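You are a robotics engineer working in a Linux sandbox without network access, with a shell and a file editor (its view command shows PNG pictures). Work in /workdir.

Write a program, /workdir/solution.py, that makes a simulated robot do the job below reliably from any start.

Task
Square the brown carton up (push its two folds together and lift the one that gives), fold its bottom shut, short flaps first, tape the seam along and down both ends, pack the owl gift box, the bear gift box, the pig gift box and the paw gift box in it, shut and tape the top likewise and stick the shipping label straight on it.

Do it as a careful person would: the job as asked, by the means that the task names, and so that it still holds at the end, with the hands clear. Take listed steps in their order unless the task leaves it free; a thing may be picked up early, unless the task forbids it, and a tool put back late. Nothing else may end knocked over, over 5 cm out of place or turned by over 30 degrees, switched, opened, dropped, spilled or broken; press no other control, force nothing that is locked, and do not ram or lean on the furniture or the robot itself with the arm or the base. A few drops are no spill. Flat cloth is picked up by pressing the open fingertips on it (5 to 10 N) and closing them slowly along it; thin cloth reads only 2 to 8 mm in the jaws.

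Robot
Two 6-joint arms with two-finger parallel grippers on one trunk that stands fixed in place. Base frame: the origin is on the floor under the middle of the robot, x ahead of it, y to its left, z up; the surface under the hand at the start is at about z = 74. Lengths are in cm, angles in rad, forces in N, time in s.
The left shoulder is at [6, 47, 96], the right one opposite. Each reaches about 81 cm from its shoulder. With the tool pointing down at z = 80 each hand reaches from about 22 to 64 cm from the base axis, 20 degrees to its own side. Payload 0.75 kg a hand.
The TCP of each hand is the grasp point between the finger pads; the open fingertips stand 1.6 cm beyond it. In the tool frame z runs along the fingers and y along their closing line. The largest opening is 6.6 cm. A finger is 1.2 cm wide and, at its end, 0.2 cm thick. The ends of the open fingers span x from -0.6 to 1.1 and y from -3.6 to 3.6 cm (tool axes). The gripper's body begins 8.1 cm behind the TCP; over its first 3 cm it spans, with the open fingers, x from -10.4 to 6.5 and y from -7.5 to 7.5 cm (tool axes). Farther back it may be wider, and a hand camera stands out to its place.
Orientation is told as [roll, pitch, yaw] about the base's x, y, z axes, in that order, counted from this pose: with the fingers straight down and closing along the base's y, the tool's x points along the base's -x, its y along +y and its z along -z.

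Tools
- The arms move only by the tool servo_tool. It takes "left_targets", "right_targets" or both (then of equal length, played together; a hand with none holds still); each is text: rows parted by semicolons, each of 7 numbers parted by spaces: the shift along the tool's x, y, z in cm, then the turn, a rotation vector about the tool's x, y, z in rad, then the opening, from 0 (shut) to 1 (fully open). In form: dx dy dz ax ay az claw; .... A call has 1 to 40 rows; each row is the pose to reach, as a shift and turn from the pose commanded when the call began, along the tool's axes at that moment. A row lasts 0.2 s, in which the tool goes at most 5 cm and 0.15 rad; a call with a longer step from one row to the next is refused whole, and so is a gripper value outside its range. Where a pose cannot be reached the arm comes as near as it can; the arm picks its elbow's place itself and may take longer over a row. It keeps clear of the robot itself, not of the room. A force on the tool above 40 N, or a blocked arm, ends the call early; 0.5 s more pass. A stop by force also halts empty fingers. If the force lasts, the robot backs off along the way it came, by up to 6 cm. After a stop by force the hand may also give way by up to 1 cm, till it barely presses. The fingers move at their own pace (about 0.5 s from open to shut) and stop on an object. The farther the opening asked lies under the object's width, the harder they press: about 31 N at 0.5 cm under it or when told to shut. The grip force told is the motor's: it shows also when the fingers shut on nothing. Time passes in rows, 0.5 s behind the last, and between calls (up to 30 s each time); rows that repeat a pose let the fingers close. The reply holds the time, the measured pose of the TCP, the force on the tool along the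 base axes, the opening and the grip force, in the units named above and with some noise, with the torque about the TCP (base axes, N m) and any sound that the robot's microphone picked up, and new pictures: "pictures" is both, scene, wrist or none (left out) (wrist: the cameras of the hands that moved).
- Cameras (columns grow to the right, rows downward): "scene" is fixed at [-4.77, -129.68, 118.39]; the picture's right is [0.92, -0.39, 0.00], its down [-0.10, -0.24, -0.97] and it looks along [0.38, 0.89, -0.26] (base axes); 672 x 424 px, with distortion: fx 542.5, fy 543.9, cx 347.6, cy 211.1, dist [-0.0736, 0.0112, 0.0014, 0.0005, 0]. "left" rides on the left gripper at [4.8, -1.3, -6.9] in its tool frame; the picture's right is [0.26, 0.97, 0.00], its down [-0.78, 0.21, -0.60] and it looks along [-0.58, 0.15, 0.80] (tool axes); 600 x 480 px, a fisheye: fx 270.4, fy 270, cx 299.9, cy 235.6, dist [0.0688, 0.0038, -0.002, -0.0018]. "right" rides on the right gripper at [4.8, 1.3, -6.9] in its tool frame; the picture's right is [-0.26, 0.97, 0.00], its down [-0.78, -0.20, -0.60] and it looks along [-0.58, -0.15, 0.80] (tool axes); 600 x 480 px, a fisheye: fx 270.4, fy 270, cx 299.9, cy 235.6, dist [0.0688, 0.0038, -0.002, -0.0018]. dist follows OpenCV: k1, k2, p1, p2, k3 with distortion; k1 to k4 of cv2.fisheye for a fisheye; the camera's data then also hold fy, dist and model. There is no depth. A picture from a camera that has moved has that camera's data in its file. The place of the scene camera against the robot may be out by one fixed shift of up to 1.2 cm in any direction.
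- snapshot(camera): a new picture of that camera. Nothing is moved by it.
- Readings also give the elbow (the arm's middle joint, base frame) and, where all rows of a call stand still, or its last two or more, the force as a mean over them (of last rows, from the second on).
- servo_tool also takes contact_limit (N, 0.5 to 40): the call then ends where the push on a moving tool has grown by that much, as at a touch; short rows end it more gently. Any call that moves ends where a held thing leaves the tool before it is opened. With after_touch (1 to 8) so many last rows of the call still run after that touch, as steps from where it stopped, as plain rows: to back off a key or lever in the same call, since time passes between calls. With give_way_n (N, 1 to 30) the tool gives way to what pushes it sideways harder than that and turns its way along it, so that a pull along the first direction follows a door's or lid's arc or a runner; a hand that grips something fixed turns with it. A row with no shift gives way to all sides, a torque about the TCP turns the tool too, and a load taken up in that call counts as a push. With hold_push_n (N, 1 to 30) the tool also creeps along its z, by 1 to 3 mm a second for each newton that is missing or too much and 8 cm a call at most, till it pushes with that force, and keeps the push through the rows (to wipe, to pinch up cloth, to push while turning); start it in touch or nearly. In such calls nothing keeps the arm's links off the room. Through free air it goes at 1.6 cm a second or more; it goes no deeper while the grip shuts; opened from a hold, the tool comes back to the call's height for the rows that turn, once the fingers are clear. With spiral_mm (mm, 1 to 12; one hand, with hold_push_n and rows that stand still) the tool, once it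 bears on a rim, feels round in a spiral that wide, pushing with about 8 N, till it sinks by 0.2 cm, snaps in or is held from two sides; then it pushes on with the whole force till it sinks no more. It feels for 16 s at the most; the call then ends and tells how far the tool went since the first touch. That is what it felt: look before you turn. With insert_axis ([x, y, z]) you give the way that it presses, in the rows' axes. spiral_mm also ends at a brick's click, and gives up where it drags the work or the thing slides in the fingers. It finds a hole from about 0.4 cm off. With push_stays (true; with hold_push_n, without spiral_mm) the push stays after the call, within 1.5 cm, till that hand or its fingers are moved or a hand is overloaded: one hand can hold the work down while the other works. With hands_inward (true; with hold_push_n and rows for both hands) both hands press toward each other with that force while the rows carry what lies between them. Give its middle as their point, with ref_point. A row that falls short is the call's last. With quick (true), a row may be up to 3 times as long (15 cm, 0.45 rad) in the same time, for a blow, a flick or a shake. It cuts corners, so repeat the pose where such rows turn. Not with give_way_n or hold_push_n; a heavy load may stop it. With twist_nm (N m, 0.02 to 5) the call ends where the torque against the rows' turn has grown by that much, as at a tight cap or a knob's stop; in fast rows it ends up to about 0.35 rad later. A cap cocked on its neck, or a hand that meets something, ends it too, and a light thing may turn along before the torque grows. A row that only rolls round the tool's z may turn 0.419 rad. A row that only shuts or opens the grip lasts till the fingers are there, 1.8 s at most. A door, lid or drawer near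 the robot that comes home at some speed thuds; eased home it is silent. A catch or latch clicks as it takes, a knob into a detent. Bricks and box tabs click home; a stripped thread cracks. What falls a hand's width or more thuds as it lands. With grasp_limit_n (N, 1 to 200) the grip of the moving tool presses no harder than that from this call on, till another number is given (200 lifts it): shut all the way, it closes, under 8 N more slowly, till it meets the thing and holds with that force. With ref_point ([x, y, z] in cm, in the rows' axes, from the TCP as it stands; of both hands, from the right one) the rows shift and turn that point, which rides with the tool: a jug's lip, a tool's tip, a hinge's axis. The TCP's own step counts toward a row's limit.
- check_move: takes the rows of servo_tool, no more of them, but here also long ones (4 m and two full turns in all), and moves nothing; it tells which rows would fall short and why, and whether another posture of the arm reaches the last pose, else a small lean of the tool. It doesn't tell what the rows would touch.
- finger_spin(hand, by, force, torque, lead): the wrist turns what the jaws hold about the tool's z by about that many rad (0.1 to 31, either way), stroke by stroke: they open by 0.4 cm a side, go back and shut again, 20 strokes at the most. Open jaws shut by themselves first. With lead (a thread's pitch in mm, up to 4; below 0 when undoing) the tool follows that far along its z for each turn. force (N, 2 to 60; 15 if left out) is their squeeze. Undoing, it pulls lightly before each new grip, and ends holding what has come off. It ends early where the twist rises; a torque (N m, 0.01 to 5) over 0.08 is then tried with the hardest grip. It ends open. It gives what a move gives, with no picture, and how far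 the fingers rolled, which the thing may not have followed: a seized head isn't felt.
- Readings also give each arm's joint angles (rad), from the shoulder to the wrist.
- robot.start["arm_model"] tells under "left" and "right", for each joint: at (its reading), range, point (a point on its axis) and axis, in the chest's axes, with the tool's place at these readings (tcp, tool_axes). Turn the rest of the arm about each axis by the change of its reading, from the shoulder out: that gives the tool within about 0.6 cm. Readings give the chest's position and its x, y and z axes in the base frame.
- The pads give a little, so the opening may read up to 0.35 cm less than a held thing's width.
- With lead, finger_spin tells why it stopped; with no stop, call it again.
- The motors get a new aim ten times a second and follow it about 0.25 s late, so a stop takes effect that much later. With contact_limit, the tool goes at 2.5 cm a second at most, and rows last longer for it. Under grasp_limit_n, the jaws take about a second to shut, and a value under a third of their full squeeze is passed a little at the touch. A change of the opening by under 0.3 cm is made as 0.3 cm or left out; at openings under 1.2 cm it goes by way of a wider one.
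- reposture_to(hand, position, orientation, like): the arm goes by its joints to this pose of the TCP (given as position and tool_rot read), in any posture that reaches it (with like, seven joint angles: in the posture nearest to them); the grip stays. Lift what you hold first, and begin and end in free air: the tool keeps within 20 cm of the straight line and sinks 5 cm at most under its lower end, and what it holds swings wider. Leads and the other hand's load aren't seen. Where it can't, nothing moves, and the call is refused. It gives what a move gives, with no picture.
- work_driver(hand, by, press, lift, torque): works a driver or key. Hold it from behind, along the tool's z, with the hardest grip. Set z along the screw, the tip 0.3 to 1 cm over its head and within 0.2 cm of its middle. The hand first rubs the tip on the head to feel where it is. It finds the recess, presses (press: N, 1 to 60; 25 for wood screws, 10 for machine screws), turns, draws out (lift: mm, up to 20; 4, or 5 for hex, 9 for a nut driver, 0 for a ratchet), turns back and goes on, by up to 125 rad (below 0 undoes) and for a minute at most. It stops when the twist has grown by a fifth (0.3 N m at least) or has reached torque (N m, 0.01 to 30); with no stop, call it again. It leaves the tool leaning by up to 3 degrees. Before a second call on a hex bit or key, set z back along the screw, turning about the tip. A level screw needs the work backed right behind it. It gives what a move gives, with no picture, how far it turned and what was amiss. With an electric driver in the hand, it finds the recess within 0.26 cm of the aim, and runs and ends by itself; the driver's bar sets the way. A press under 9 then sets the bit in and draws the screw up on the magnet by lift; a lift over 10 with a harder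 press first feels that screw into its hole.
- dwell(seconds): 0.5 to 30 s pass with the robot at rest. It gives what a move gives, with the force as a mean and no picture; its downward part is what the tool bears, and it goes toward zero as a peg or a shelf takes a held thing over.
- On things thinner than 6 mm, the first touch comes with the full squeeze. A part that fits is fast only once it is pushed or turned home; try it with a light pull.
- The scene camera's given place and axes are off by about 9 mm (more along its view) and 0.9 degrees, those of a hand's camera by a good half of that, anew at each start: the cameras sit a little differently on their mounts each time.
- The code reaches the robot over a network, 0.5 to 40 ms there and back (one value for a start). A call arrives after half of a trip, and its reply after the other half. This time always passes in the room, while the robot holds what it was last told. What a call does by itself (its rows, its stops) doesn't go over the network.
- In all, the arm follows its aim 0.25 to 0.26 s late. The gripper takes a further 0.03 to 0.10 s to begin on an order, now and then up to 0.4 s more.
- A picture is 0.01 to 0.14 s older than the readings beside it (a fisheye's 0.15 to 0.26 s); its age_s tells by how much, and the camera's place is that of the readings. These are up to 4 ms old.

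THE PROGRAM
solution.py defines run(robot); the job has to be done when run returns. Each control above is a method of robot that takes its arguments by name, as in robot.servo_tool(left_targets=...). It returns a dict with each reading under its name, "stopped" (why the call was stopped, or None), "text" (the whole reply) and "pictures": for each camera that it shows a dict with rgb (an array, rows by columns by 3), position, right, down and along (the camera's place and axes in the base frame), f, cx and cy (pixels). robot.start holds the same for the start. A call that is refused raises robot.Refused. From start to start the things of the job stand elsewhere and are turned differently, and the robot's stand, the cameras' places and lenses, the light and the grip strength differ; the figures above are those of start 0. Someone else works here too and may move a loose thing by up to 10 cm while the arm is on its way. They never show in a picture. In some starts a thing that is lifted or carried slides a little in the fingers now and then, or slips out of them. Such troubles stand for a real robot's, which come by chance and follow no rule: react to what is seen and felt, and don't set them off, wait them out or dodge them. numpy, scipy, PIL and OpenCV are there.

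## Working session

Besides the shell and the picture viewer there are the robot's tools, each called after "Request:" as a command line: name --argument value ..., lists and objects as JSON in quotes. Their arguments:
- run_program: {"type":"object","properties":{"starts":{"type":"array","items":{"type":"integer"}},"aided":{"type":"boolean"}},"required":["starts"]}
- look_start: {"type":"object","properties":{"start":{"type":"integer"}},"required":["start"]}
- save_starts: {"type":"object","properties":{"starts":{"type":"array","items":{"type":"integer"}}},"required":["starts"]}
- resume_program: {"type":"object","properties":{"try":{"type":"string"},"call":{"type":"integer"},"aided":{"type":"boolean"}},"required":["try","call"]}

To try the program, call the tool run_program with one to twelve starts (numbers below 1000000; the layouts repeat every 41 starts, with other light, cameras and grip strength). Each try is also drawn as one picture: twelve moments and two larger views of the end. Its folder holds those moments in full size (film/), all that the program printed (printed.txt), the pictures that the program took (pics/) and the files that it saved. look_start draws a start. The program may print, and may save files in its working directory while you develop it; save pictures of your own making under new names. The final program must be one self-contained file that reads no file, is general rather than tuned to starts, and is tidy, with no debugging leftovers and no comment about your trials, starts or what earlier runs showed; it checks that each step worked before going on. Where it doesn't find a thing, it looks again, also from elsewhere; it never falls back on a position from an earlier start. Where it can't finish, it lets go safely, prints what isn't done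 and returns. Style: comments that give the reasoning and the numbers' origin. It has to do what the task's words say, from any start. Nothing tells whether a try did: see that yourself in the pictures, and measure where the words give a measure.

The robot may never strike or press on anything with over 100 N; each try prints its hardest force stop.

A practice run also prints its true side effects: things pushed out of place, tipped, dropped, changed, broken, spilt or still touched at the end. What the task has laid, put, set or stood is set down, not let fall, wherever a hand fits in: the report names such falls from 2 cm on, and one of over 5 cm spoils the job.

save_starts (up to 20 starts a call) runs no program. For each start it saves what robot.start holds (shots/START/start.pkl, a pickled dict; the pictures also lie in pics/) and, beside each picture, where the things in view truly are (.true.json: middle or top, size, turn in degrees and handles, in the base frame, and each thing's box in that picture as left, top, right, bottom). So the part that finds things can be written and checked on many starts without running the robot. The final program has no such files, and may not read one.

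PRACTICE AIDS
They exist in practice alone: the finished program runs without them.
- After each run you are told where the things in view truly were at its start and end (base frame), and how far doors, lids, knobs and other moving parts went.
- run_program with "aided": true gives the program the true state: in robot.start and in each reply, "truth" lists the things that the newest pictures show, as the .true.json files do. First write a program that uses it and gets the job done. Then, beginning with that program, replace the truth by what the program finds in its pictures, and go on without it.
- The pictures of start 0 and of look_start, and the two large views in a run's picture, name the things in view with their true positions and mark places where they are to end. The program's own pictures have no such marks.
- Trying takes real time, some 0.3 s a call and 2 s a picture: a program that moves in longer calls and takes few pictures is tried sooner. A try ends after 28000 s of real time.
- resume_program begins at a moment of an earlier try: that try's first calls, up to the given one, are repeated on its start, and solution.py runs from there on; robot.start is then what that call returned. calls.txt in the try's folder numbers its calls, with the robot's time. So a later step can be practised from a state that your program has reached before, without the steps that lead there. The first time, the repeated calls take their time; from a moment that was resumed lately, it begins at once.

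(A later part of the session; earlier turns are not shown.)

Request:
run_program --starts '[2,6,7,11,18,22,26]' --aided true

```text
start 2: the program ran to its end; ended at 1539 s after 732 calls; force stops 0; side effects: none; picture: runs/089_start2/film.png
truly, at the start (base frame, cm): brown carton middle [51.5, -18.0, 74.2], turned -90.0 degrees; owl gift box middle [53.6, -0.2, 76.1], turned -90.0 degrees; brown carton inside top [47.0, -18.0, 82.3], turned -90.0 degrees; bear gift box middle [46.4, 17.4, 75.6], turned -177.0 degrees; pig gift box middle [59.1, 17.7, 75.7], turned 119.0 degrees; paw gift box middle [45.8, 4.8, 75.4], turned -158.0 degrees; shipping label middle [63.5, 6.5, 81.5], turned -90.0 degrees; brown carton left bottom flap middle [42.8, -15.0, 74.8], turned to 0.0 degrees (shut 90.0, open 0.0); brown carton front bottom flap middle [42.4, -18.0, 74.2], turned to 0.0 degrees (shut 90.0, open 0.0); brown carton left wall middle [51.5, -15.0, 74.8], turned to 2.0 degrees (shut 90.0, open 0.0); brown carton back bottom flap middle [42.4, -34.0, 75.1], turned to 0.0 degrees (shut 90.0, open 0.0); brown carton right bottom flap middle [42.7, -37.0, 74.5], turned to -0.0 degrees (shut 90.0, open 0.0); brown carton back wall middle [51.5, -34.0, 75.1], turned to 178.0 degrees (shut 90.0, open 0.0); brown carton left top flap middle [60.2, -15.0, 74.8], turned to 0.0 degrees (shut 90.0, open 0.0); brown carton front top flap middle [60.6, -18.0, 74.2], turned to 0.0 degrees (shut 90.0, open 0.0); brown carton right wall middle [51.5, -37.0, 74.5], turned to 2.0 degrees (shut 90.0, open 0.0)
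truly, at the end (base frame, cm): brown carton middle [36.6, -17.4, 79.2], turned 136.0 degrees; shipping label middle [39.9, -14.0, 84.5], turned -134.0 degrees; brown carton front top flap middle [39.4, -14.5, 84.3], turned to 90.7 degrees (shut 90.0, open 0.0); little owl middle [41.5, 46.0, 75.9], turned -90.0 degrees; brown carton left top flap middle [47.2, -16.5, 83.3], turned to 98.9 degrees (shut 90.0, open 0.0); picket fence middle [49.5, 47.5, 75.9], turned -90.0 degrees; brown carton left wall middle [50.2, -19.3, 79.2], turned to 88.7 degrees (shut 90.0, open 0.0); brown carton right top flap middle [37.1, -6.4, 83.3], turned to 98.6 degrees (shut 90.0, open 0.0); brown carton back top flap middle [44.9, -8.4, 84.3], turned to 90.6 degrees (shut 90.0, open 0.0); picket fence middle [57.0, 46.0, 75.9], turned -90.0 degrees; brown carton right wall middle [34.2, -3.6, 79.2], turned to 88.7 degrees (shut 90.0, open 0.0)
truly, parts that move: brown carton left bottom flap turns from 90 (shut) to 0 (open) degrees: 0 at the start, 0 to 152.1 on the way, 89.8 at the end; brown carton front bottom flap turns from 90 (shut) to 0 (open) degrees: 0 at the start, -33.4 to 90.5 on the way, 90 at the end; brown carton left wall turns from 90 (shut) to 0 (open) degrees: 2 at the start, 2 to 135 on the way, 88.7 at the end; brown carton back bottom flap turns from 90 (shut) to 0 (open) degrees: 0 at the start, -35.4 to 90.6 on the way, 90.1 at the end; brown carton right bottom flap turns from 90 (shut) to 0 (open) degrees: -0 at the start, -0 to 151.9 on the way, 89.8 at the end; brown carton back wall turns from 90 (shut) to 0 (open) degrees: 178 at the start, 45 to 178 on the way, 91.3 at the end; brown carton left top flap turns from 90 (shut) to 0 (open) degrees: 0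 at the start, -49.1 to 158.3 on the way, 98.9 at the end; brown carton front top flap turns from 90 (shut) to 0 (open) degrees: 0 at the start, -78 to 90.8 on the way, 90.7 at the end
Could not pack the paw gift box: the paw box is not under the hand
Done.

start 6: the program ran to its end; ended at 1531 s after 710 calls; force stops 0; side effects: none; picture: runs/089_start6/film.png
truly, at the start (base frame, cm): brown carton middle [45.6, -7.8, 74.2], turned -72.0 degrees; owl gift box middle [44.1, 33.7, 76.1], turned 160.0 degrees; brown carton inside top [41.3, -9.2, 82.3], turned -72.0 degrees; bear gift box middle [37.2, 18.2, 75.6], turned -119.0 degrees; pig gift box middle [52.2, 16.1, 75.7], turned 73.0 degrees; paw gift box middle [45.3, 23.8, 75.4], turned 89.0 degrees; shipping label middle [56.4, 29.9, 81.5], turned -111.0 degrees; brown carton left bottom flap middle [36.3, -7.7, 74.8], turned to 0.0 degrees (shut 90.0, open 0.0); brown carton front bottom flap middle [36.9, -10.6, 74.2], turned to 0.0 degrees (shut 90.0, open 0.0); brown carton left wall middle [44.6, -4.9, 74.8], turned to 2.0 degrees (shut 90.0, open 0.0); label feeder middle [58.9, 28.9, 77.7], turned -111.0 degrees; brown carton back bottom flap middle [41.9, -25.8, 75.1], turned to 0.0 degrees (shut 90.0, open 0.0); brown carton right bottom flap middle [43.2, -28.5, 74.5], turned to -0.0 degrees (shut 90.0, open 0.0); brown carton back wall middle [50.6, -22.9, 75.1], turned to 178.0 degrees (shut 90.0, open 0.0); brown carton left top flap middle [52.9, -2.1, 74.8], turned to 0.0 degrees (shut 90.0, open 0.0); brown carton front top flap middle [54.2, -4.9, 74.2], turned to 0.0 degrees (shut 90.0, open 0.0)
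truly, at the end (base frame, cm): brown carton middle [31.7, -14.4, 79.2], turned 142.0 degrees; shipping label middle [38.6, -4.6, 84.5], turned -128.0 degrees; brown carton front top flap middle [34.1, -11.2, 84.3], turned to 90.5 degrees (shut 90.0, open 0.0); brown carton left top flap middle [42.1, -12.2, 83.5], turned to 96.0 degrees (shut 90.0, open 0.0); little owl middle [36.5, 61.0, 75.9], turned -90.0 degrees; brown carton left wall middle [45.3, -14.6, 79.2], turned to 88.3 degrees (shut 90.0, open 0.0); brown carton back top flap middle [38.8, -4.4, 84.3], turned to 90.5 degrees (shut 90.0, open 0.0); label feeder middle [58.9, 28.9, 77.7], turned -111.0 degrees; brown carton right top flap middle [30.9, -3.3, 83.4], turned to 96.8 degrees (shut 90.0, open 0.0); picket fence middle [44.5, 62.5, 75.9], turned -90.0 degrees; red tape gun middle [58.7, -42.8, 76.9], turned 32.0 degrees; picket fence middle [52.0, 61.0, 75.9], turned -90.0 degrees
truly, parts that move: brown carton left bottom flap turns from 90 (shut) to 0 (open) degrees: 0 at the start, 0 to 150.2 on the way, 89.7 at the end; brown carton front bottom flap turns from 90 (shut) to 0 (open) degrees: 0 at the start, -36.4 to 90.4 on the way, 90 at the end; brown carton left wall turns from 90 (shut) to 0 (open) degrees: 2 at the start, 2 to 135 on the way, 88.3 at the end; brown carton back bottom flap turns from 90 (shut) to 0 (open) degrees: 0 at the start, -38.6 to 90.4 on the way, 90 at the end; brown carton right bottom flap turns from 90 (shut) to 0 (open) degrees: -0 at the start, -0 to 150.8 on the way, 89.7 at the end; brown carton back wall turns from 90 (shut) to 0 (open) degrees: 178 at the start, 45 to 178 on the way, 91.7 at the end; brown carton left top flap turns from 90 (shut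) to 0 (open) degrees: 0 at the start, -42.7 to 157.3 on the way, 96 at the end; brown carton front top flap turns from 90 (shut) to 0 (open) degrees: 0 at the start, -77.4 to 90.6 on the way, 90.5 at the end
Could not square the carton up: the carton does not open
Could not square the carton up: stopped in row 4 (right hand): the arm was blocked; the commanded pose is now the measured one
Could not square the carton up: stopped in row 3 (right hand): the arm was blocked; the commanded pose is now the measured one
Done.

start 7: the program ran to its end; ended at 822 s after 373 calls; force stops 2, the hardest at 43 N; side effects: none; picture: runs/089_start7/film.png
truly, at the start (base frame, cm): brown carton middle [41.5, -18.0, 74.2], turned -90.0 degrees; owl gift box middle [45.4, 19.7, 76.1], turned 169.0 degrees; brown carton inside top [37.0, -18.0, 82.3], turned -90.0 degrees; bear gift box middle [30.8, 16.7, 75.6], turned 104.0 degrees; pig gift box middle [44.1, -1.3, 75.7], turned 10.0 degrees; paw gift box middle [41.7, 8.1, 75.4], turned -12.0 degrees; shipping label middle [53.5, 6.5, 81.5], turned -90.0 degrees; brown carton left bottom flap middle [32.8, -15.0, 74.8], turned to 0.0 degrees (shut 90.0, open 0.0); brown carton front bottom flap middle [32.4, -18.0, 74.2], turned to 0.0 degrees (shut 90.0, open 0.0); brown carton left wall middle [41.5, -15.0, 74.8], turned to 2.0 degrees (shut 90.0, open 0.0); brown carton back bottom flap middle [32.4, -34.0, 75.1], turned to 0.0 degrees (shut 90.0, open 0.0); brown carton back wall middle [41.5, -34.0, 75.1], turned to 178.0 degrees (shut 90.0, open 0.0); brown carton right bottom flap middle [32.7, -37.0, 74.5], turned to -0.0 degrees (shut 90.0, open 0.0); brown carton right wall middle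 [41.5, -37.0, 74.5], turned to 2.0 degrees (shut 90.0, open 0.0); brown carton left top flap middle [50.2, -15.0, 74.8], turned to 0.0 degrees (shut 90.0, open 0.0); brown carton front top flap middle [50.6, -18.0, 74.2], turned to 0.0 degrees (shut 90.0, open 0.0)
truly, at the end (base frame, cm): brown carton middle [35.7, 4.2, 87.1], turned 148.0 degrees; owl gift box middle [55.9, 25.8, 76.1], turned 160.0 degrees; brown carton inside top [31.3, -2.7, 91.6], turned 148.0 degrees; pig gift box middle [44.1, 33.7, 75.7], turned 20.0 degrees; paw gift box middle [55.9, 37.9, 75.4], turned -31.0 degrees; shipping label middle [53.5, 6.5, 81.5], turned -90.0 degrees; brown carton back bottom flap middle [26.5, -10.8, 96.1], turned to -16.8 degrees (shut 90.0, open 0.0); brown carton left bottom flap middle [40.5, -8.6, 95.9], turned to 6.2 degrees (shut 90.0, open 0.0); brown carton back wall middle [27.1, -9.8, 87.1], turned to 89.0 degrees (shut 90.0, open 0.0); brown carton front bottom flap middle [36.7, 5.8, 95.8], turned to -27.1 degrees (shut 90.0, open 0.0); brown carton left wall middle [40.8, -8.8, 87.1], turned to 91.0 degrees (shut 90.0, open 0.0); brown carton right bottom flap middle [23.4, 2.3, 95.5], turned to 24.8 degrees (shut 90.0, open 0.0); brown carton back top flap middle [27.1, -9.9, 78.0], turned to -1.4 degrees (shut 90.0, open 0.0); brown carton right wall middle [22.0, 3.2, 87.1], turned to 91.0 degrees (shut 90.0, open 0.0); red tape gun middle [44.4, -61.1, 76.9], turned 10.0 degrees; brown carton left top flap middle [40.8, -8.8, 78.4], turned to -0.0 degrees (shut 90.0, open 0.0)
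truly, parts that move: brown carton left bottom flap turns from 90 (shut) to 0 (open) degrees: 0 at the start, -44.5 to 25.7 on the way, 6.2 at the end; brown carton front bottom flap turns from 90 (shut) to 0 (open) degrees: 0 at the start, -50 to 0.9 on the way, -27.1 at the end; brown carton left wall turns from 90 (shut) to 0 (open) degrees: 2 at the start, 2 to 135 on the way, 91 at the end; brown carton back bottom flap turns from 90 (shut) to 0 (open) degrees: 0 at the start, -33.5 to 0 on the way, -16.8 at the end; brown carton back wall turns from 90 (shut) to 0 (open) degrees: 178 at the start, 45 to 178 on the way, 89 at the end; brown carton right bottom flap turns from 90 (shut) to 0 (open) degrees: -0 at the start, -0 to 30.9 on the way, 24.8 at the end; brown carton right wall turns from 90 (shut) to 0 (open) degrees: 2 at the start, 2 to 135 on the way, 91 at the end; brown carton left top flap turns from 90 (shut) to 0 (open) degrees: 0 at the start, 0 to 0 on the way, -0 at the end
Could not fold the short bottom flaps: a flap is jammed
Could not fold the short bottom flaps: stopped in row 30 (right hand): the force on the tool passed its limit at 43 N (the readings are from after the stop); the commanded pose is now the measured one
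Could not fold the short bottom flaps: a flap is jammed
Could not fold the short bottom flaps: stopped in row 28 (right hand): the force on the tool passed its limit at 42 N (the readings are from after the stop); the commanded pose is now the measured one
Not done: fold the short bottom flaps; fold the long bottom flaps; tape the bottom; turn it over; open its top; pack the owl gift box; pack the pig gift box; pack the paw gift box; pack the bear gift box; fold the short top flaps; fold the long top flaps; tape the top; take the label; lay the label on; press the label down

start 11: the program ran to its end; ended at 736 s after 405 calls; force stops 0; side effects: none; picture: runs/089_start11/film.png
truly, at the start (base frame, cm): brown carton middle [38.7, -21.7, 74.2], turned -66.0 degrees; owl gift box middle [39.7, 21.0, 76.1], turned -83.0 degrees; brown carton inside top [34.7, -23.5, 82.3], turned -66.0 degrees; bear gift box middle [30.7, 11.9, 75.6], turned -129.0 degrees; pig gift box middle [34.7, 31.2, 75.7], turned -66.0 degrees; paw gift box middle [34.1, 1.0, 75.4], turned -74.0 degrees; shipping label middle [43.2, 4.0, 81.5], turned -84.0 degrees; label feeder middle [45.7, 4.3, 77.7], turned -84.0 degrees; brown carton left wall middle [37.5, -18.9, 74.8], turned to 2.0 degrees (shut 90.0, open 0.0); brown carton left bottom flap middle [29.5, -22.5, 74.8], turned to 0.0 degrees (shut 90.0, open 0.0); brown carton front bottom flap middle [30.4, -25.4, 74.2], turned to 0.0 degrees (shut 90.0, open 0.0); brown carton back wall middle [45.3, -36.3, 75.1], turned to 178.0 degrees (shut 90.0, open 0.0); brown carton back bottom flap middle [36.9, -40.0, 75.1], turned to 0.0 degrees (shut 90.0, open 0.0); brown carton left top flap middle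 [45.5, -15.3, 74.8], turned to 0.0 degrees (shut 90.0, open 0.0); brown carton front top flap middle [47.1, -17.9, 74.2], turned to 0.0 degrees (shut 90.0, open 0.0); brown carton back top flap middle [53.6, -32.5, 75.1], turned to 0.0 degrees (shut 90.0, open 0.0)
truly, at the end (base frame, cm): brown carton middle [33.5, -25.8, 74.2], turned -59.0 degrees; owl gift box middle [57.9, -6.2, 76.1], turned -119.0 degrees; brown carton inside top [29.7, -28.1, 82.3], turned -59.0 degrees; bear gift box middle [30.7, 11.9, 75.6], turned -129.0 degrees; pig gift box middle [61.9, -48.1, 75.7], turned -81.0 degrees; paw gift box middle [58.0, -16.2, 75.4], turned -70.0 degrees; shipping label middle [43.2, 4.0, 81.5], turned -84.0 degrees; brown carton back bottom flap middle [34.0, -44.2, 75.1], turned to -0.0 degrees (shut 90.0, open 0.0); little owl middle [31.5, 51.0, 75.9], turned -90.0 degrees; brown carton front bottom flap middle [25.7, -30.5, 74.2], turned to 0.0 degrees (shut 90.0, open 0.0); brown carton back wall middle [41.8, -39.4, 75.1], turned to 178.0 degrees (shut 90.0, open 0.0); brown carton left bottom flap middle [24.4, -27.7, 74.8], turned to 0.0 degrees (shut 90.0, open 0.0); brown carton left wall middle [31.9, -23.2, 74.8], turned to 2.0 degrees (shut 90.0, open 0.0); picket fence middle [39.5, 52.5, 75.9], turned -90.0 degrees; brown carton back top flap middle [49.6, -34.7, 75.1], turned to 0.0 degrees (shut 90.0, open 0.0); picket fence middle [47.0, 51.0, 75.9], turned -90.0 degrees
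truly, parts that move: brown carton left wall turns from 90 (shut) to 0 (open) degrees: 2 at the start, 2 to 2 on the way, 2 at the end; brown carton left bottom flap turns from 90 (shut) to 0 (open) degrees: 0 at the start, 0 to 0 on the way, 0 at the end; brown carton front bottom flap turns from 90 (shut) to 0 (open) degrees: 0 at the start, 0 to 0 on the way, 0 at the end; brown carton back wall turns from 90 (shut) to 0 (open) degrees: 178 at the start, 178 to 178 on the way, 178 at the end; brown carton back bottom flap turns from 90 (shut) to 0 (open) degrees: 0 at the start, 0 to 0 on the way, -0 at the end; brown carton left top flap turns from 90 (shut) to 0 (open) degrees: 0 at the start, 0 to 0 on the way, 0 at the end; brown carton front top flap turns from 90 (shut) to 0 (open) degrees: 0 at the start, 0 to 0 on the way, 0 at the end; brown carton back top flap turns from 90 (shut) to 0 (open) degrees: 0 at the start, 0 to 0 on the way, 0 at the end
Could not square the carton up: there is no room for the hands at the carton
Could not square the carton up: there is no room for the hands at the carton
Could not square the carton up: there is no room for the hands at the carton
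Could not square the carton up: there is no room for the hands at the carton
Not done: square the carton up; stand it up; fold the short bottom flaps; fold the long bottom flaps; tape the bottom; turn it over; open its top; pack the owl gift box; pack the pig gift box; pack the paw gift box; pack the bear gift box; fold the short top flaps; fold the long top flaps; tape the top; take the label; lay the label on; press the label down

start 18: the program ran to its end; ended at 512 s after 267 calls; force stops 0; side effects: none; picture: runs/089_start18/film.png
truly, at the start (base frame, cm): brown carton middle [46.5, -13.0, 74.2], turned -90.0 degrees; owl gift box middle [49.5, 10.6, 76.1], turned 104.0 degrees; brown carton inside top [42.0, -13.0, 82.3], turned -90.0 degrees; bear gift box middle [48.0, 21.0, 75.6], turned -149.0 degrees; pig gift box middle [36.9, 7.4, 75.7], turned -16.0 degrees; paw gift box middle [38.5, 27.8, 75.4], turned -40.0 degrees; shipping label middle [58.5, 11.5, 81.5], turned -90.0 degrees; brown carton left bottom flap middle [37.8, -10.0, 74.8], turned to 0.0 degrees (shut 90.0, open 0.0); brown carton front bottom flap middle [37.4, -13.0, 74.2], turned to 0.0 degrees (shut 90.0, open 0.0); brown carton left wall middle [46.5, -10.0, 74.8], turned to 2.0 degrees (shut 90.0, open 0.0); brown carton back bottom flap middle [37.4, -29.0, 75.1], turned to 0.0 degrees (shut 90.0, open 0.0); label feeder middle [61.1, 11.5, 77.7], turned -90.0 degrees; brown carton right bottom flap middle [37.7, -32.0, 74.5], turned to -0.0 degrees (shut 90.0, open 0.0); brown carton back wall middle [46.5, -29.0, 75.1], turned to 178.0 degrees (shut 90.0, open 0.0); brown carton left top flap middle [55.2, -10.0, 74.8], turned to 0.0 degrees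 (shut 90.0, open 0.0); brown carton front top flap middle [55.6, -13.0, 74.2], turned to 0.0 degrees (shut 90.0, open 0.0)
truly, at the end (base frame, cm): brown carton middle [42.4, -7.9, 74.2], turned -69.0 degrees; owl gift box middle [47.8, 40.5, 76.1], turned 120.0 degrees; brown carton inside top [38.2, -9.5, 82.3], turned -69.0 degrees; bear gift box middle [61.8, 42.4, 75.6], turned -80.0 degrees; pig gift box middle [57.8, 30.1, 75.7], turned -10.0 degrees; paw gift box middle [42.2, 32.3, 75.4], turned -40.0 degrees; shipping label middle [58.5, 11.5, 81.5], turned -90.0 degrees; brown carton back bottom flap middle [38.5, -23.4, 83.7], turned to 0.1 degrees (shut 90.0, open 0.0); brown carton right bottom flap middle [40.5, -27.5, 78.8], turned to -0.0 degrees (shut 90.0, open 0.0); brown carton back wall middle [47.0, -20.2, 83.8], turned to 144.9 degrees (shut 90.0, open 0.0); little owl middle [36.5, 51.0, 75.9], turned -90.0 degrees; brown carton right wall middle [48.7, -24.5, 78.8], turned to 35.1 degrees (shut 90.0, open 0.0); picket fence middle [44.5, 52.5, 75.9], turned -90.0 degrees; brown carton back top flap middle [55.6, -16.9, 83.8], turned to 0.1 degrees (shut 90.0, open 0.0); picket fence middle [52.0, 51.0, 75.9], turned -90.0 degrees; red tape gun middle [49.4, -56.1, 76.9], turned 10.0 degrees
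truly, parts that move: brown carton left bottom flap turns from 90 (shut) to 0 (open) degrees: 0 at the start, 0 to 0 on the way, 0 at the end; brown carton front bottom flap turns from 90 (shut) to 0 (open) degrees: 0 at the start, 0 to 1 on the way, 0.9 at the end; brown carton left wall turns from 90 (shut) to 0 (open) degrees: 2 at the start, 2 to 89.4 on the way, 35.1 at the end; brown carton back bottom flap turns from 90 (shut) to 0 (open) degrees: 0 at the start, 0 to 0.1 on the way, 0.1 at the end; brown carton right bottom flap turns from 90 (shut) to 0 (open) degrees: -0 at the start, -0 to -0 on the way, -0 at the end; brown carton back wall turns from 90 (shut) to 0 (open) degrees: 178 at the start, 90.6 to 178 on the way, 144.9 at the end; brown carton left top flap turns from 90 (shut) to 0 (open) degrees: 0 at the start, 0 to 0 on the way, 0 at the end; brown carton front top flap turns from 90 (shut) to 0 (open) degrees: 0 at the start, 0 to 0.2 on the way, 0.2 at the end
Could not make room: stopped in row 1 (left hand): the held thing left the tool; the commanded pose is now the measured one
Could not square the carton up: the fingertips slipped over the fold
Could not square the carton up: the fingertips slipped over the fold
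Could not square the carton up: the fingertips slipped over the fold
Could not square the carton up: the fingertips slipped over the fold
Not done: square the carton up; stand it up; fold the short bottom flaps; fold the long bottom flaps; tape the bottom; turn it over; open its top; pack the owl gift box; pack the pig gift box; pack the paw gift box; pack the bear gift box; fold the short top flaps; fold the long top flaps; tape the top; take the label; lay the label on; press the label down

start 22: the program ran to its end; ended at 1523 s after 700 calls; force stops 0; side effects: none; picture: runs/089_start22/film.png
truly, at the start (base frame, cm): brown carton middle [47.5, -23.4, 74.2], turned -98.0 degrees; owl gift box middle [42.8, 20.2, 76.1], turned -93.0 degrees; brown carton inside top [43.1, -22.7, 82.3], turned -98.0 degrees; bear gift box middle [33.4, 13.7, 75.6], turned 97.0 degrees; pig gift box middle [40.8, 3.3, 75.7], turned 149.0 degrees; paw gift box middle [35.0, -6.0, 75.4], turned 57.0 degrees; shipping label middle [53.1, -1.0, 81.5], turned -59.0 degrees; brown carton left bottom flap middle [39.3, -19.2, 74.8], turned to 0.0 degrees (shut 90.0, open 0.0); brown carton front bottom flap middle [38.5, -22.1, 74.2], turned to 0.0 degrees (shut 90.0, open 0.0); brown carton left wall middle [48.0, -20.4, 74.8], turned to 2.0 degrees (shut 90.0, open 0.0); brown carton back bottom flap middle [36.2, -37.9, 75.1], turned to 0.0 degrees (shut 90.0, open 0.0); brown carton back wall middle [45.2, -39.2, 75.1], turned to 178.0 degrees (shut 90.0, open 0.0); label feeder middle [55.3, 0.4, 77.7], turned -59.0 degrees; brown carton right bottom flap middle [36.2, -40.9, 74.5], turned to -0.0 degrees (shut 90.0, open 0.0); brown carton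 left top flap middle [56.6, -21.7, 74.8], turned to 0.0 degrees (shut 90.0, open 0.0); brown carton front top flap middle [56.6, -24.7, 74.2], turned to 0.0 degrees (shut 90.0, open 0.0)
truly, at the end (base frame, cm): brown carton middle [33.5, -30.4, 79.2], turned 137.0 degrees; shipping label middle [41.2, -21.3, 84.5], turned -132.0 degrees; brown carton front top flap middle [36.3, -27.4, 84.3], turned to 90.4 degrees (shut 90.0, open 0.0); brown carton left top flap middle [44.0, -29.2, 83.5], turned to 96.6 degrees (shut 90.0, open 0.0); brown carton back top flap middle [41.5, -21.0, 84.3], turned to 90.4 degrees (shut 90.0, open 0.0); brown carton right top flap middle [33.8, -19.2, 83.5], turned to 96.2 degrees (shut 90.0, open 0.0); little owl middle [31.5, 41.0, 75.9], turned -90.0 degrees; picket fence middle [39.5, 42.5, 75.9], turned -90.0 degrees; brown carton left wall middle [47.1, -31.9, 79.2], turned to 87.9 degrees (shut 90.0, open 0.0); picket fence middle [47.0, 41.0, 75.9], turned -90.0 degrees; brown carton right wall middle [30.8, -16.6, 79.2], turned to 87.9 degrees (shut 90.0, open 0.0); brown carton back wall middle [44.3, -18.1, 79.2], turned to 92.1 degrees (shut 90.0, open 0.0); brown carton right bottom flap middle [33.8, -19.3, 74.5], turned to 89.7 degrees (shut 90.0, open 0.0); cottage roof middle [51.0, 55.5, 78.3], turned -90.0 degrees; red tape gun middle [47.6, -64.3, 76.9], turned 7.0 degrees
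truly, parts that move: brown carton left bottom flap turns from 90 (shut) to 0 (open) degrees: 0 at the start, 0 to 151.7 on the way, 89.7 at the end; brown carton front bottom flap turns from 90 (shut) to 0 (open) degrees: 0 at the start, -47.1 to 90.4 on the way, 90 at the end; brown carton left wall turns from 90 (shut) to 0 (open) degrees: 2 at the start, 2 to 135 on the way, 87.9 at the end; brown carton back bottom flap turns from 90 (shut) to 0 (open) degrees: 0 at the start, -35 to 90.4 on the way, 90 at the end; brown carton back wall turns from 90 (shut) to 0 (open) degrees: 178 at the start, 45 to 178 on the way, 92.1 at the end; brown carton right bottom flap turns from 90 (shut) to 0 (open) degrees: -0 at the start, -0 to 152.3 on the way, 89.7 at the end; brown carton left top flap turns from 90 (shut) to 0 (open) degrees: 0 at the start, -45.1 to 158.2 on the way, 96.6 at the end; brown carton front top flap turns from 90 (shut) to 0 (open) degrees: 0 at the start, -80.7 to 90.5 on the way, 90.4 at the end
Done.

start 26: the program ran to its end; ended at 1852 s after 877 calls; force stops 0; side effects: none; picture: runs/089_start26/film.png
truly, at the start (base frame, cm): owl gift box middle [38.1, 4.4, 76.1], turned -123.0 degrees; brown carton inside top [32.0, -28.0, 82.3], turned -90.0 degrees; bear gift box middle [25.8, 10.2, 75.6], turned 73.0 degrees; pig gift box middle [53.4, -15.1, 75.7], turned -13.0 degrees; paw gift box middle [24.7, -1.7, 75.4], turned 66.0 degrees; shipping label middle [48.5, -3.5, 81.5], turned -90.0 degrees; cottage roof middle [46.0, 50.5, 78.3], turned -90.0 degrees; picket fence middle [34.5, 37.5, 75.9], turned -90.0 degrees; brown carton back wall middle [36.5, -44.0, 75.1], turned to 178.0 degrees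 (shut 90.0, open 0.0); picket fence middle [42.0, 36.0, 75.9], turned -90.0 degrees; brown carton back top flap middle [45.6, -44.0, 75.1], turned to 0.0 degrees (shut 90.0, open 0.0); brown carton right wall middle [36.5, -47.0, 74.5], turned to 2.0 degrees (shut 90.0, open 0.0); brown carton right top flap middle [45.2, -47.0, 74.5], turned to -0.0 degrees (shut 90.0, open 0.0); brown carton back bottom flap middle [27.4, -44.0, 75.1], turned to 0.0 degrees (shut 90.0, open 0.0); brown carton right bottom flap middle [27.8, -47.0, 74.5], turned to -0.0 degrees (shut 90.0, open 0.0); little owl middle [26.5, 36.0, 75.9], turned -90.0 degrees
truly, at the end (base frame, cm): brown carton middle [43.2, -17.0, 79.2], turned -39.0 degrees; shipping label middle [35.7, -26.2, 84.5], turned -132.0 degrees; brown carton back top flap middle [35.9, -26.9, 84.3], turned to 90.4 degrees (shut 90.0, open 0.0); brown carton right top flap middle [43.7, -28.1, 83.6], turned to 95.1 degrees (shut 90.0, open 0.0); brown carton back wall middle [33.4, -30.0, 79.2], turned to 92.3 degrees (shut 90.0, open 0.0); brown carton left top flap middle [32.9, -18.8, 83.9], turned to 90.9 degrees (shut 90.0, open 0.0); brown carton front top flap middle [40.7, -20.1, 84.3], turned to 90.3 degrees (shut 90.0, open 0.0); little owl middle [26.5, 36.0, 75.9], turned -90.0 degrees; picket fence middle [34.5, 37.5, 75.9], turned -90.0 degrees; brown carton right wall middle [46.9, -30.6, 79.2], turned to 87.7 degrees (shut 90.0, open 0.0); picket fence middle [42.0, 36.0, 75.9], turned -90.0 degrees; cottage roof middle [46.0, 50.5, 78.3], turned -90.0 degrees; brown carton left wall middle [29.6, -16.4, 79.2], turned to 87.7 degrees (shut 90.0, open 0.0); brown carton left bottom flap middle [32.9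, -18.8, 74.5], turned to 89.7 degrees (shut 90.0, open 0.0); brown carton front bottom flap middle [40.7, -20.1, 74.2], turned to 90.0 degrees (shut 90.0, open 0.0)
truly, parts that move: brown carton back wall turns from 90 (shut) to 0 (open) degrees: 178 at the start, 45 to 178 on the way, 92.3 at the end; brown carton back top flap turns from 90 (shut) to 0 (open) degrees: 0 at the start, -79.6 to 90.5 on the way, 90.4 at the end; brown carton right wall turns from 90 (shut) to 0 (open) degrees: 2 at the start, 2 to 135 on the way, 87.7 at the end; brown carton right top flap turns from 90 (shut) to 0 (open) degrees: -0 at the start, -42.5 to 156 on the way, 95.1 at the end; brown carton back bottom flap turns from 90 (shut) to 0 (open) degrees: 0 at the start, -47.7 to 90.4 on the way, 90 at the end; brown carton right bottom flap turns from 90 (shut) to 0 (open) degrees: -0 at the start, -0 to 152.5 on the way, 89.7 at the end; brown carton front bottom flap turns from 90 (shut) to 0 (open) degrees: 0 at the start, -31.4 to 90.4 on the way, 90 at the end; brown carton left bottom flap turns from 90 (shut) to 0 (open) degrees: 0 at the start, 0 to 152.9 on the way, 89.7 at the end
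Could not tape the bottom: stopped in row 4 (right hand): the held thing left the tool; the commanded pose is now the measured one
Could not tape the bottom: the carton is not seen
Could not tape the bottom: the carton is not seen
Could not turn it over: the flap is not in the fingers
Could not turn it over: the flap is not in the fingers
Could not turn it over: the flap is not in the fingers
Done.
```

```bash
cd /workdir && cat > t.sh <<'E'
#!/bin/bash
# t.sh RUN: troubles of each try
cd /workdir; for d in runs/$1_*; do echo "--- $d $(grep '== ' $d/out.txt | tail -1)"; grep "TROUBLE\|LET GO\|Error" $d/out.txt | sed 's/; the commanded pose is now the measured one//; s/(the readings are from after the stop)//; s/:[0-9]*//g; s/TROUBLE //' | cut -c1-${2:-140} | head -${3:-7}; done
E
chmod +x t.sh; ./t.sh 089
```

```text
--- runs/089_start11   631 == 3 square the carton up
  415 there is no room for the hands at the carton < square_up raise_walls approach approach
  519 there is no room for the hands at the carton < square_up raise_walls approach approach
  625 there is no room for the hands at the carton < square_up raise_walls approach approach
  728 there is no room for the hands at the carton < square_up raise_walls approach approach
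--- runs/089_start18   461 == 3 square the carton up
  239 stopped in row 1 (left hand) the held thing left the tool < make_room park_gift travel glide move send
  350 the fingertips slipped over the fold < square_up raise_walls
  403 the fingertips slipped over the fold < square_up raise_walls
  449 the fingertips slipped over the fold < square_up raise_walls
  495 the fingertips slipped over the fold < square_up raise_walls
--- runs/089_start2  1490 == 19 press the label down
 1000 the paw box is not under the hand < pack take_gift
--- runs/089_start22  1480 == 19 press the label down
--- runs/089_start26  1802 == 19 press the label down
  648 stopped in row 4 (right hand) the held thing left the tool < tape travel glide move send
  692 the carton is not seen < tape
  736 the carton is not seen < tape
  935 the flap is not in the fingers < turn_over
  985 the flap is not in the fingers < turn_over
 1035 the flap is not in the fingers < turn_over
--- runs/089_start6  1476 == 19 press the label down
  275 the carton does not open < square_up
  317 stopped in row 4 (right hand) the arm was blocked < square_up raise_walls squeeze_along move send
  356 stopped in row 3 (right hand) the arm was blocked < square_up raise_walls squeeze_along move send
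--- runs/089_start7   725 == 5 fold the short bottom flaps
  475 a flap is jammed < fold_short bend
  630 stopped in row 30 (right hand) the force on the tool passed its limit at 43 N  < fold_short bend move send
  704 a flap is jammed < fold_short bend
  779 stopped in row 28 (right hand) the force on the tool passed its limit at 42 N  < fold_short bend move send
```

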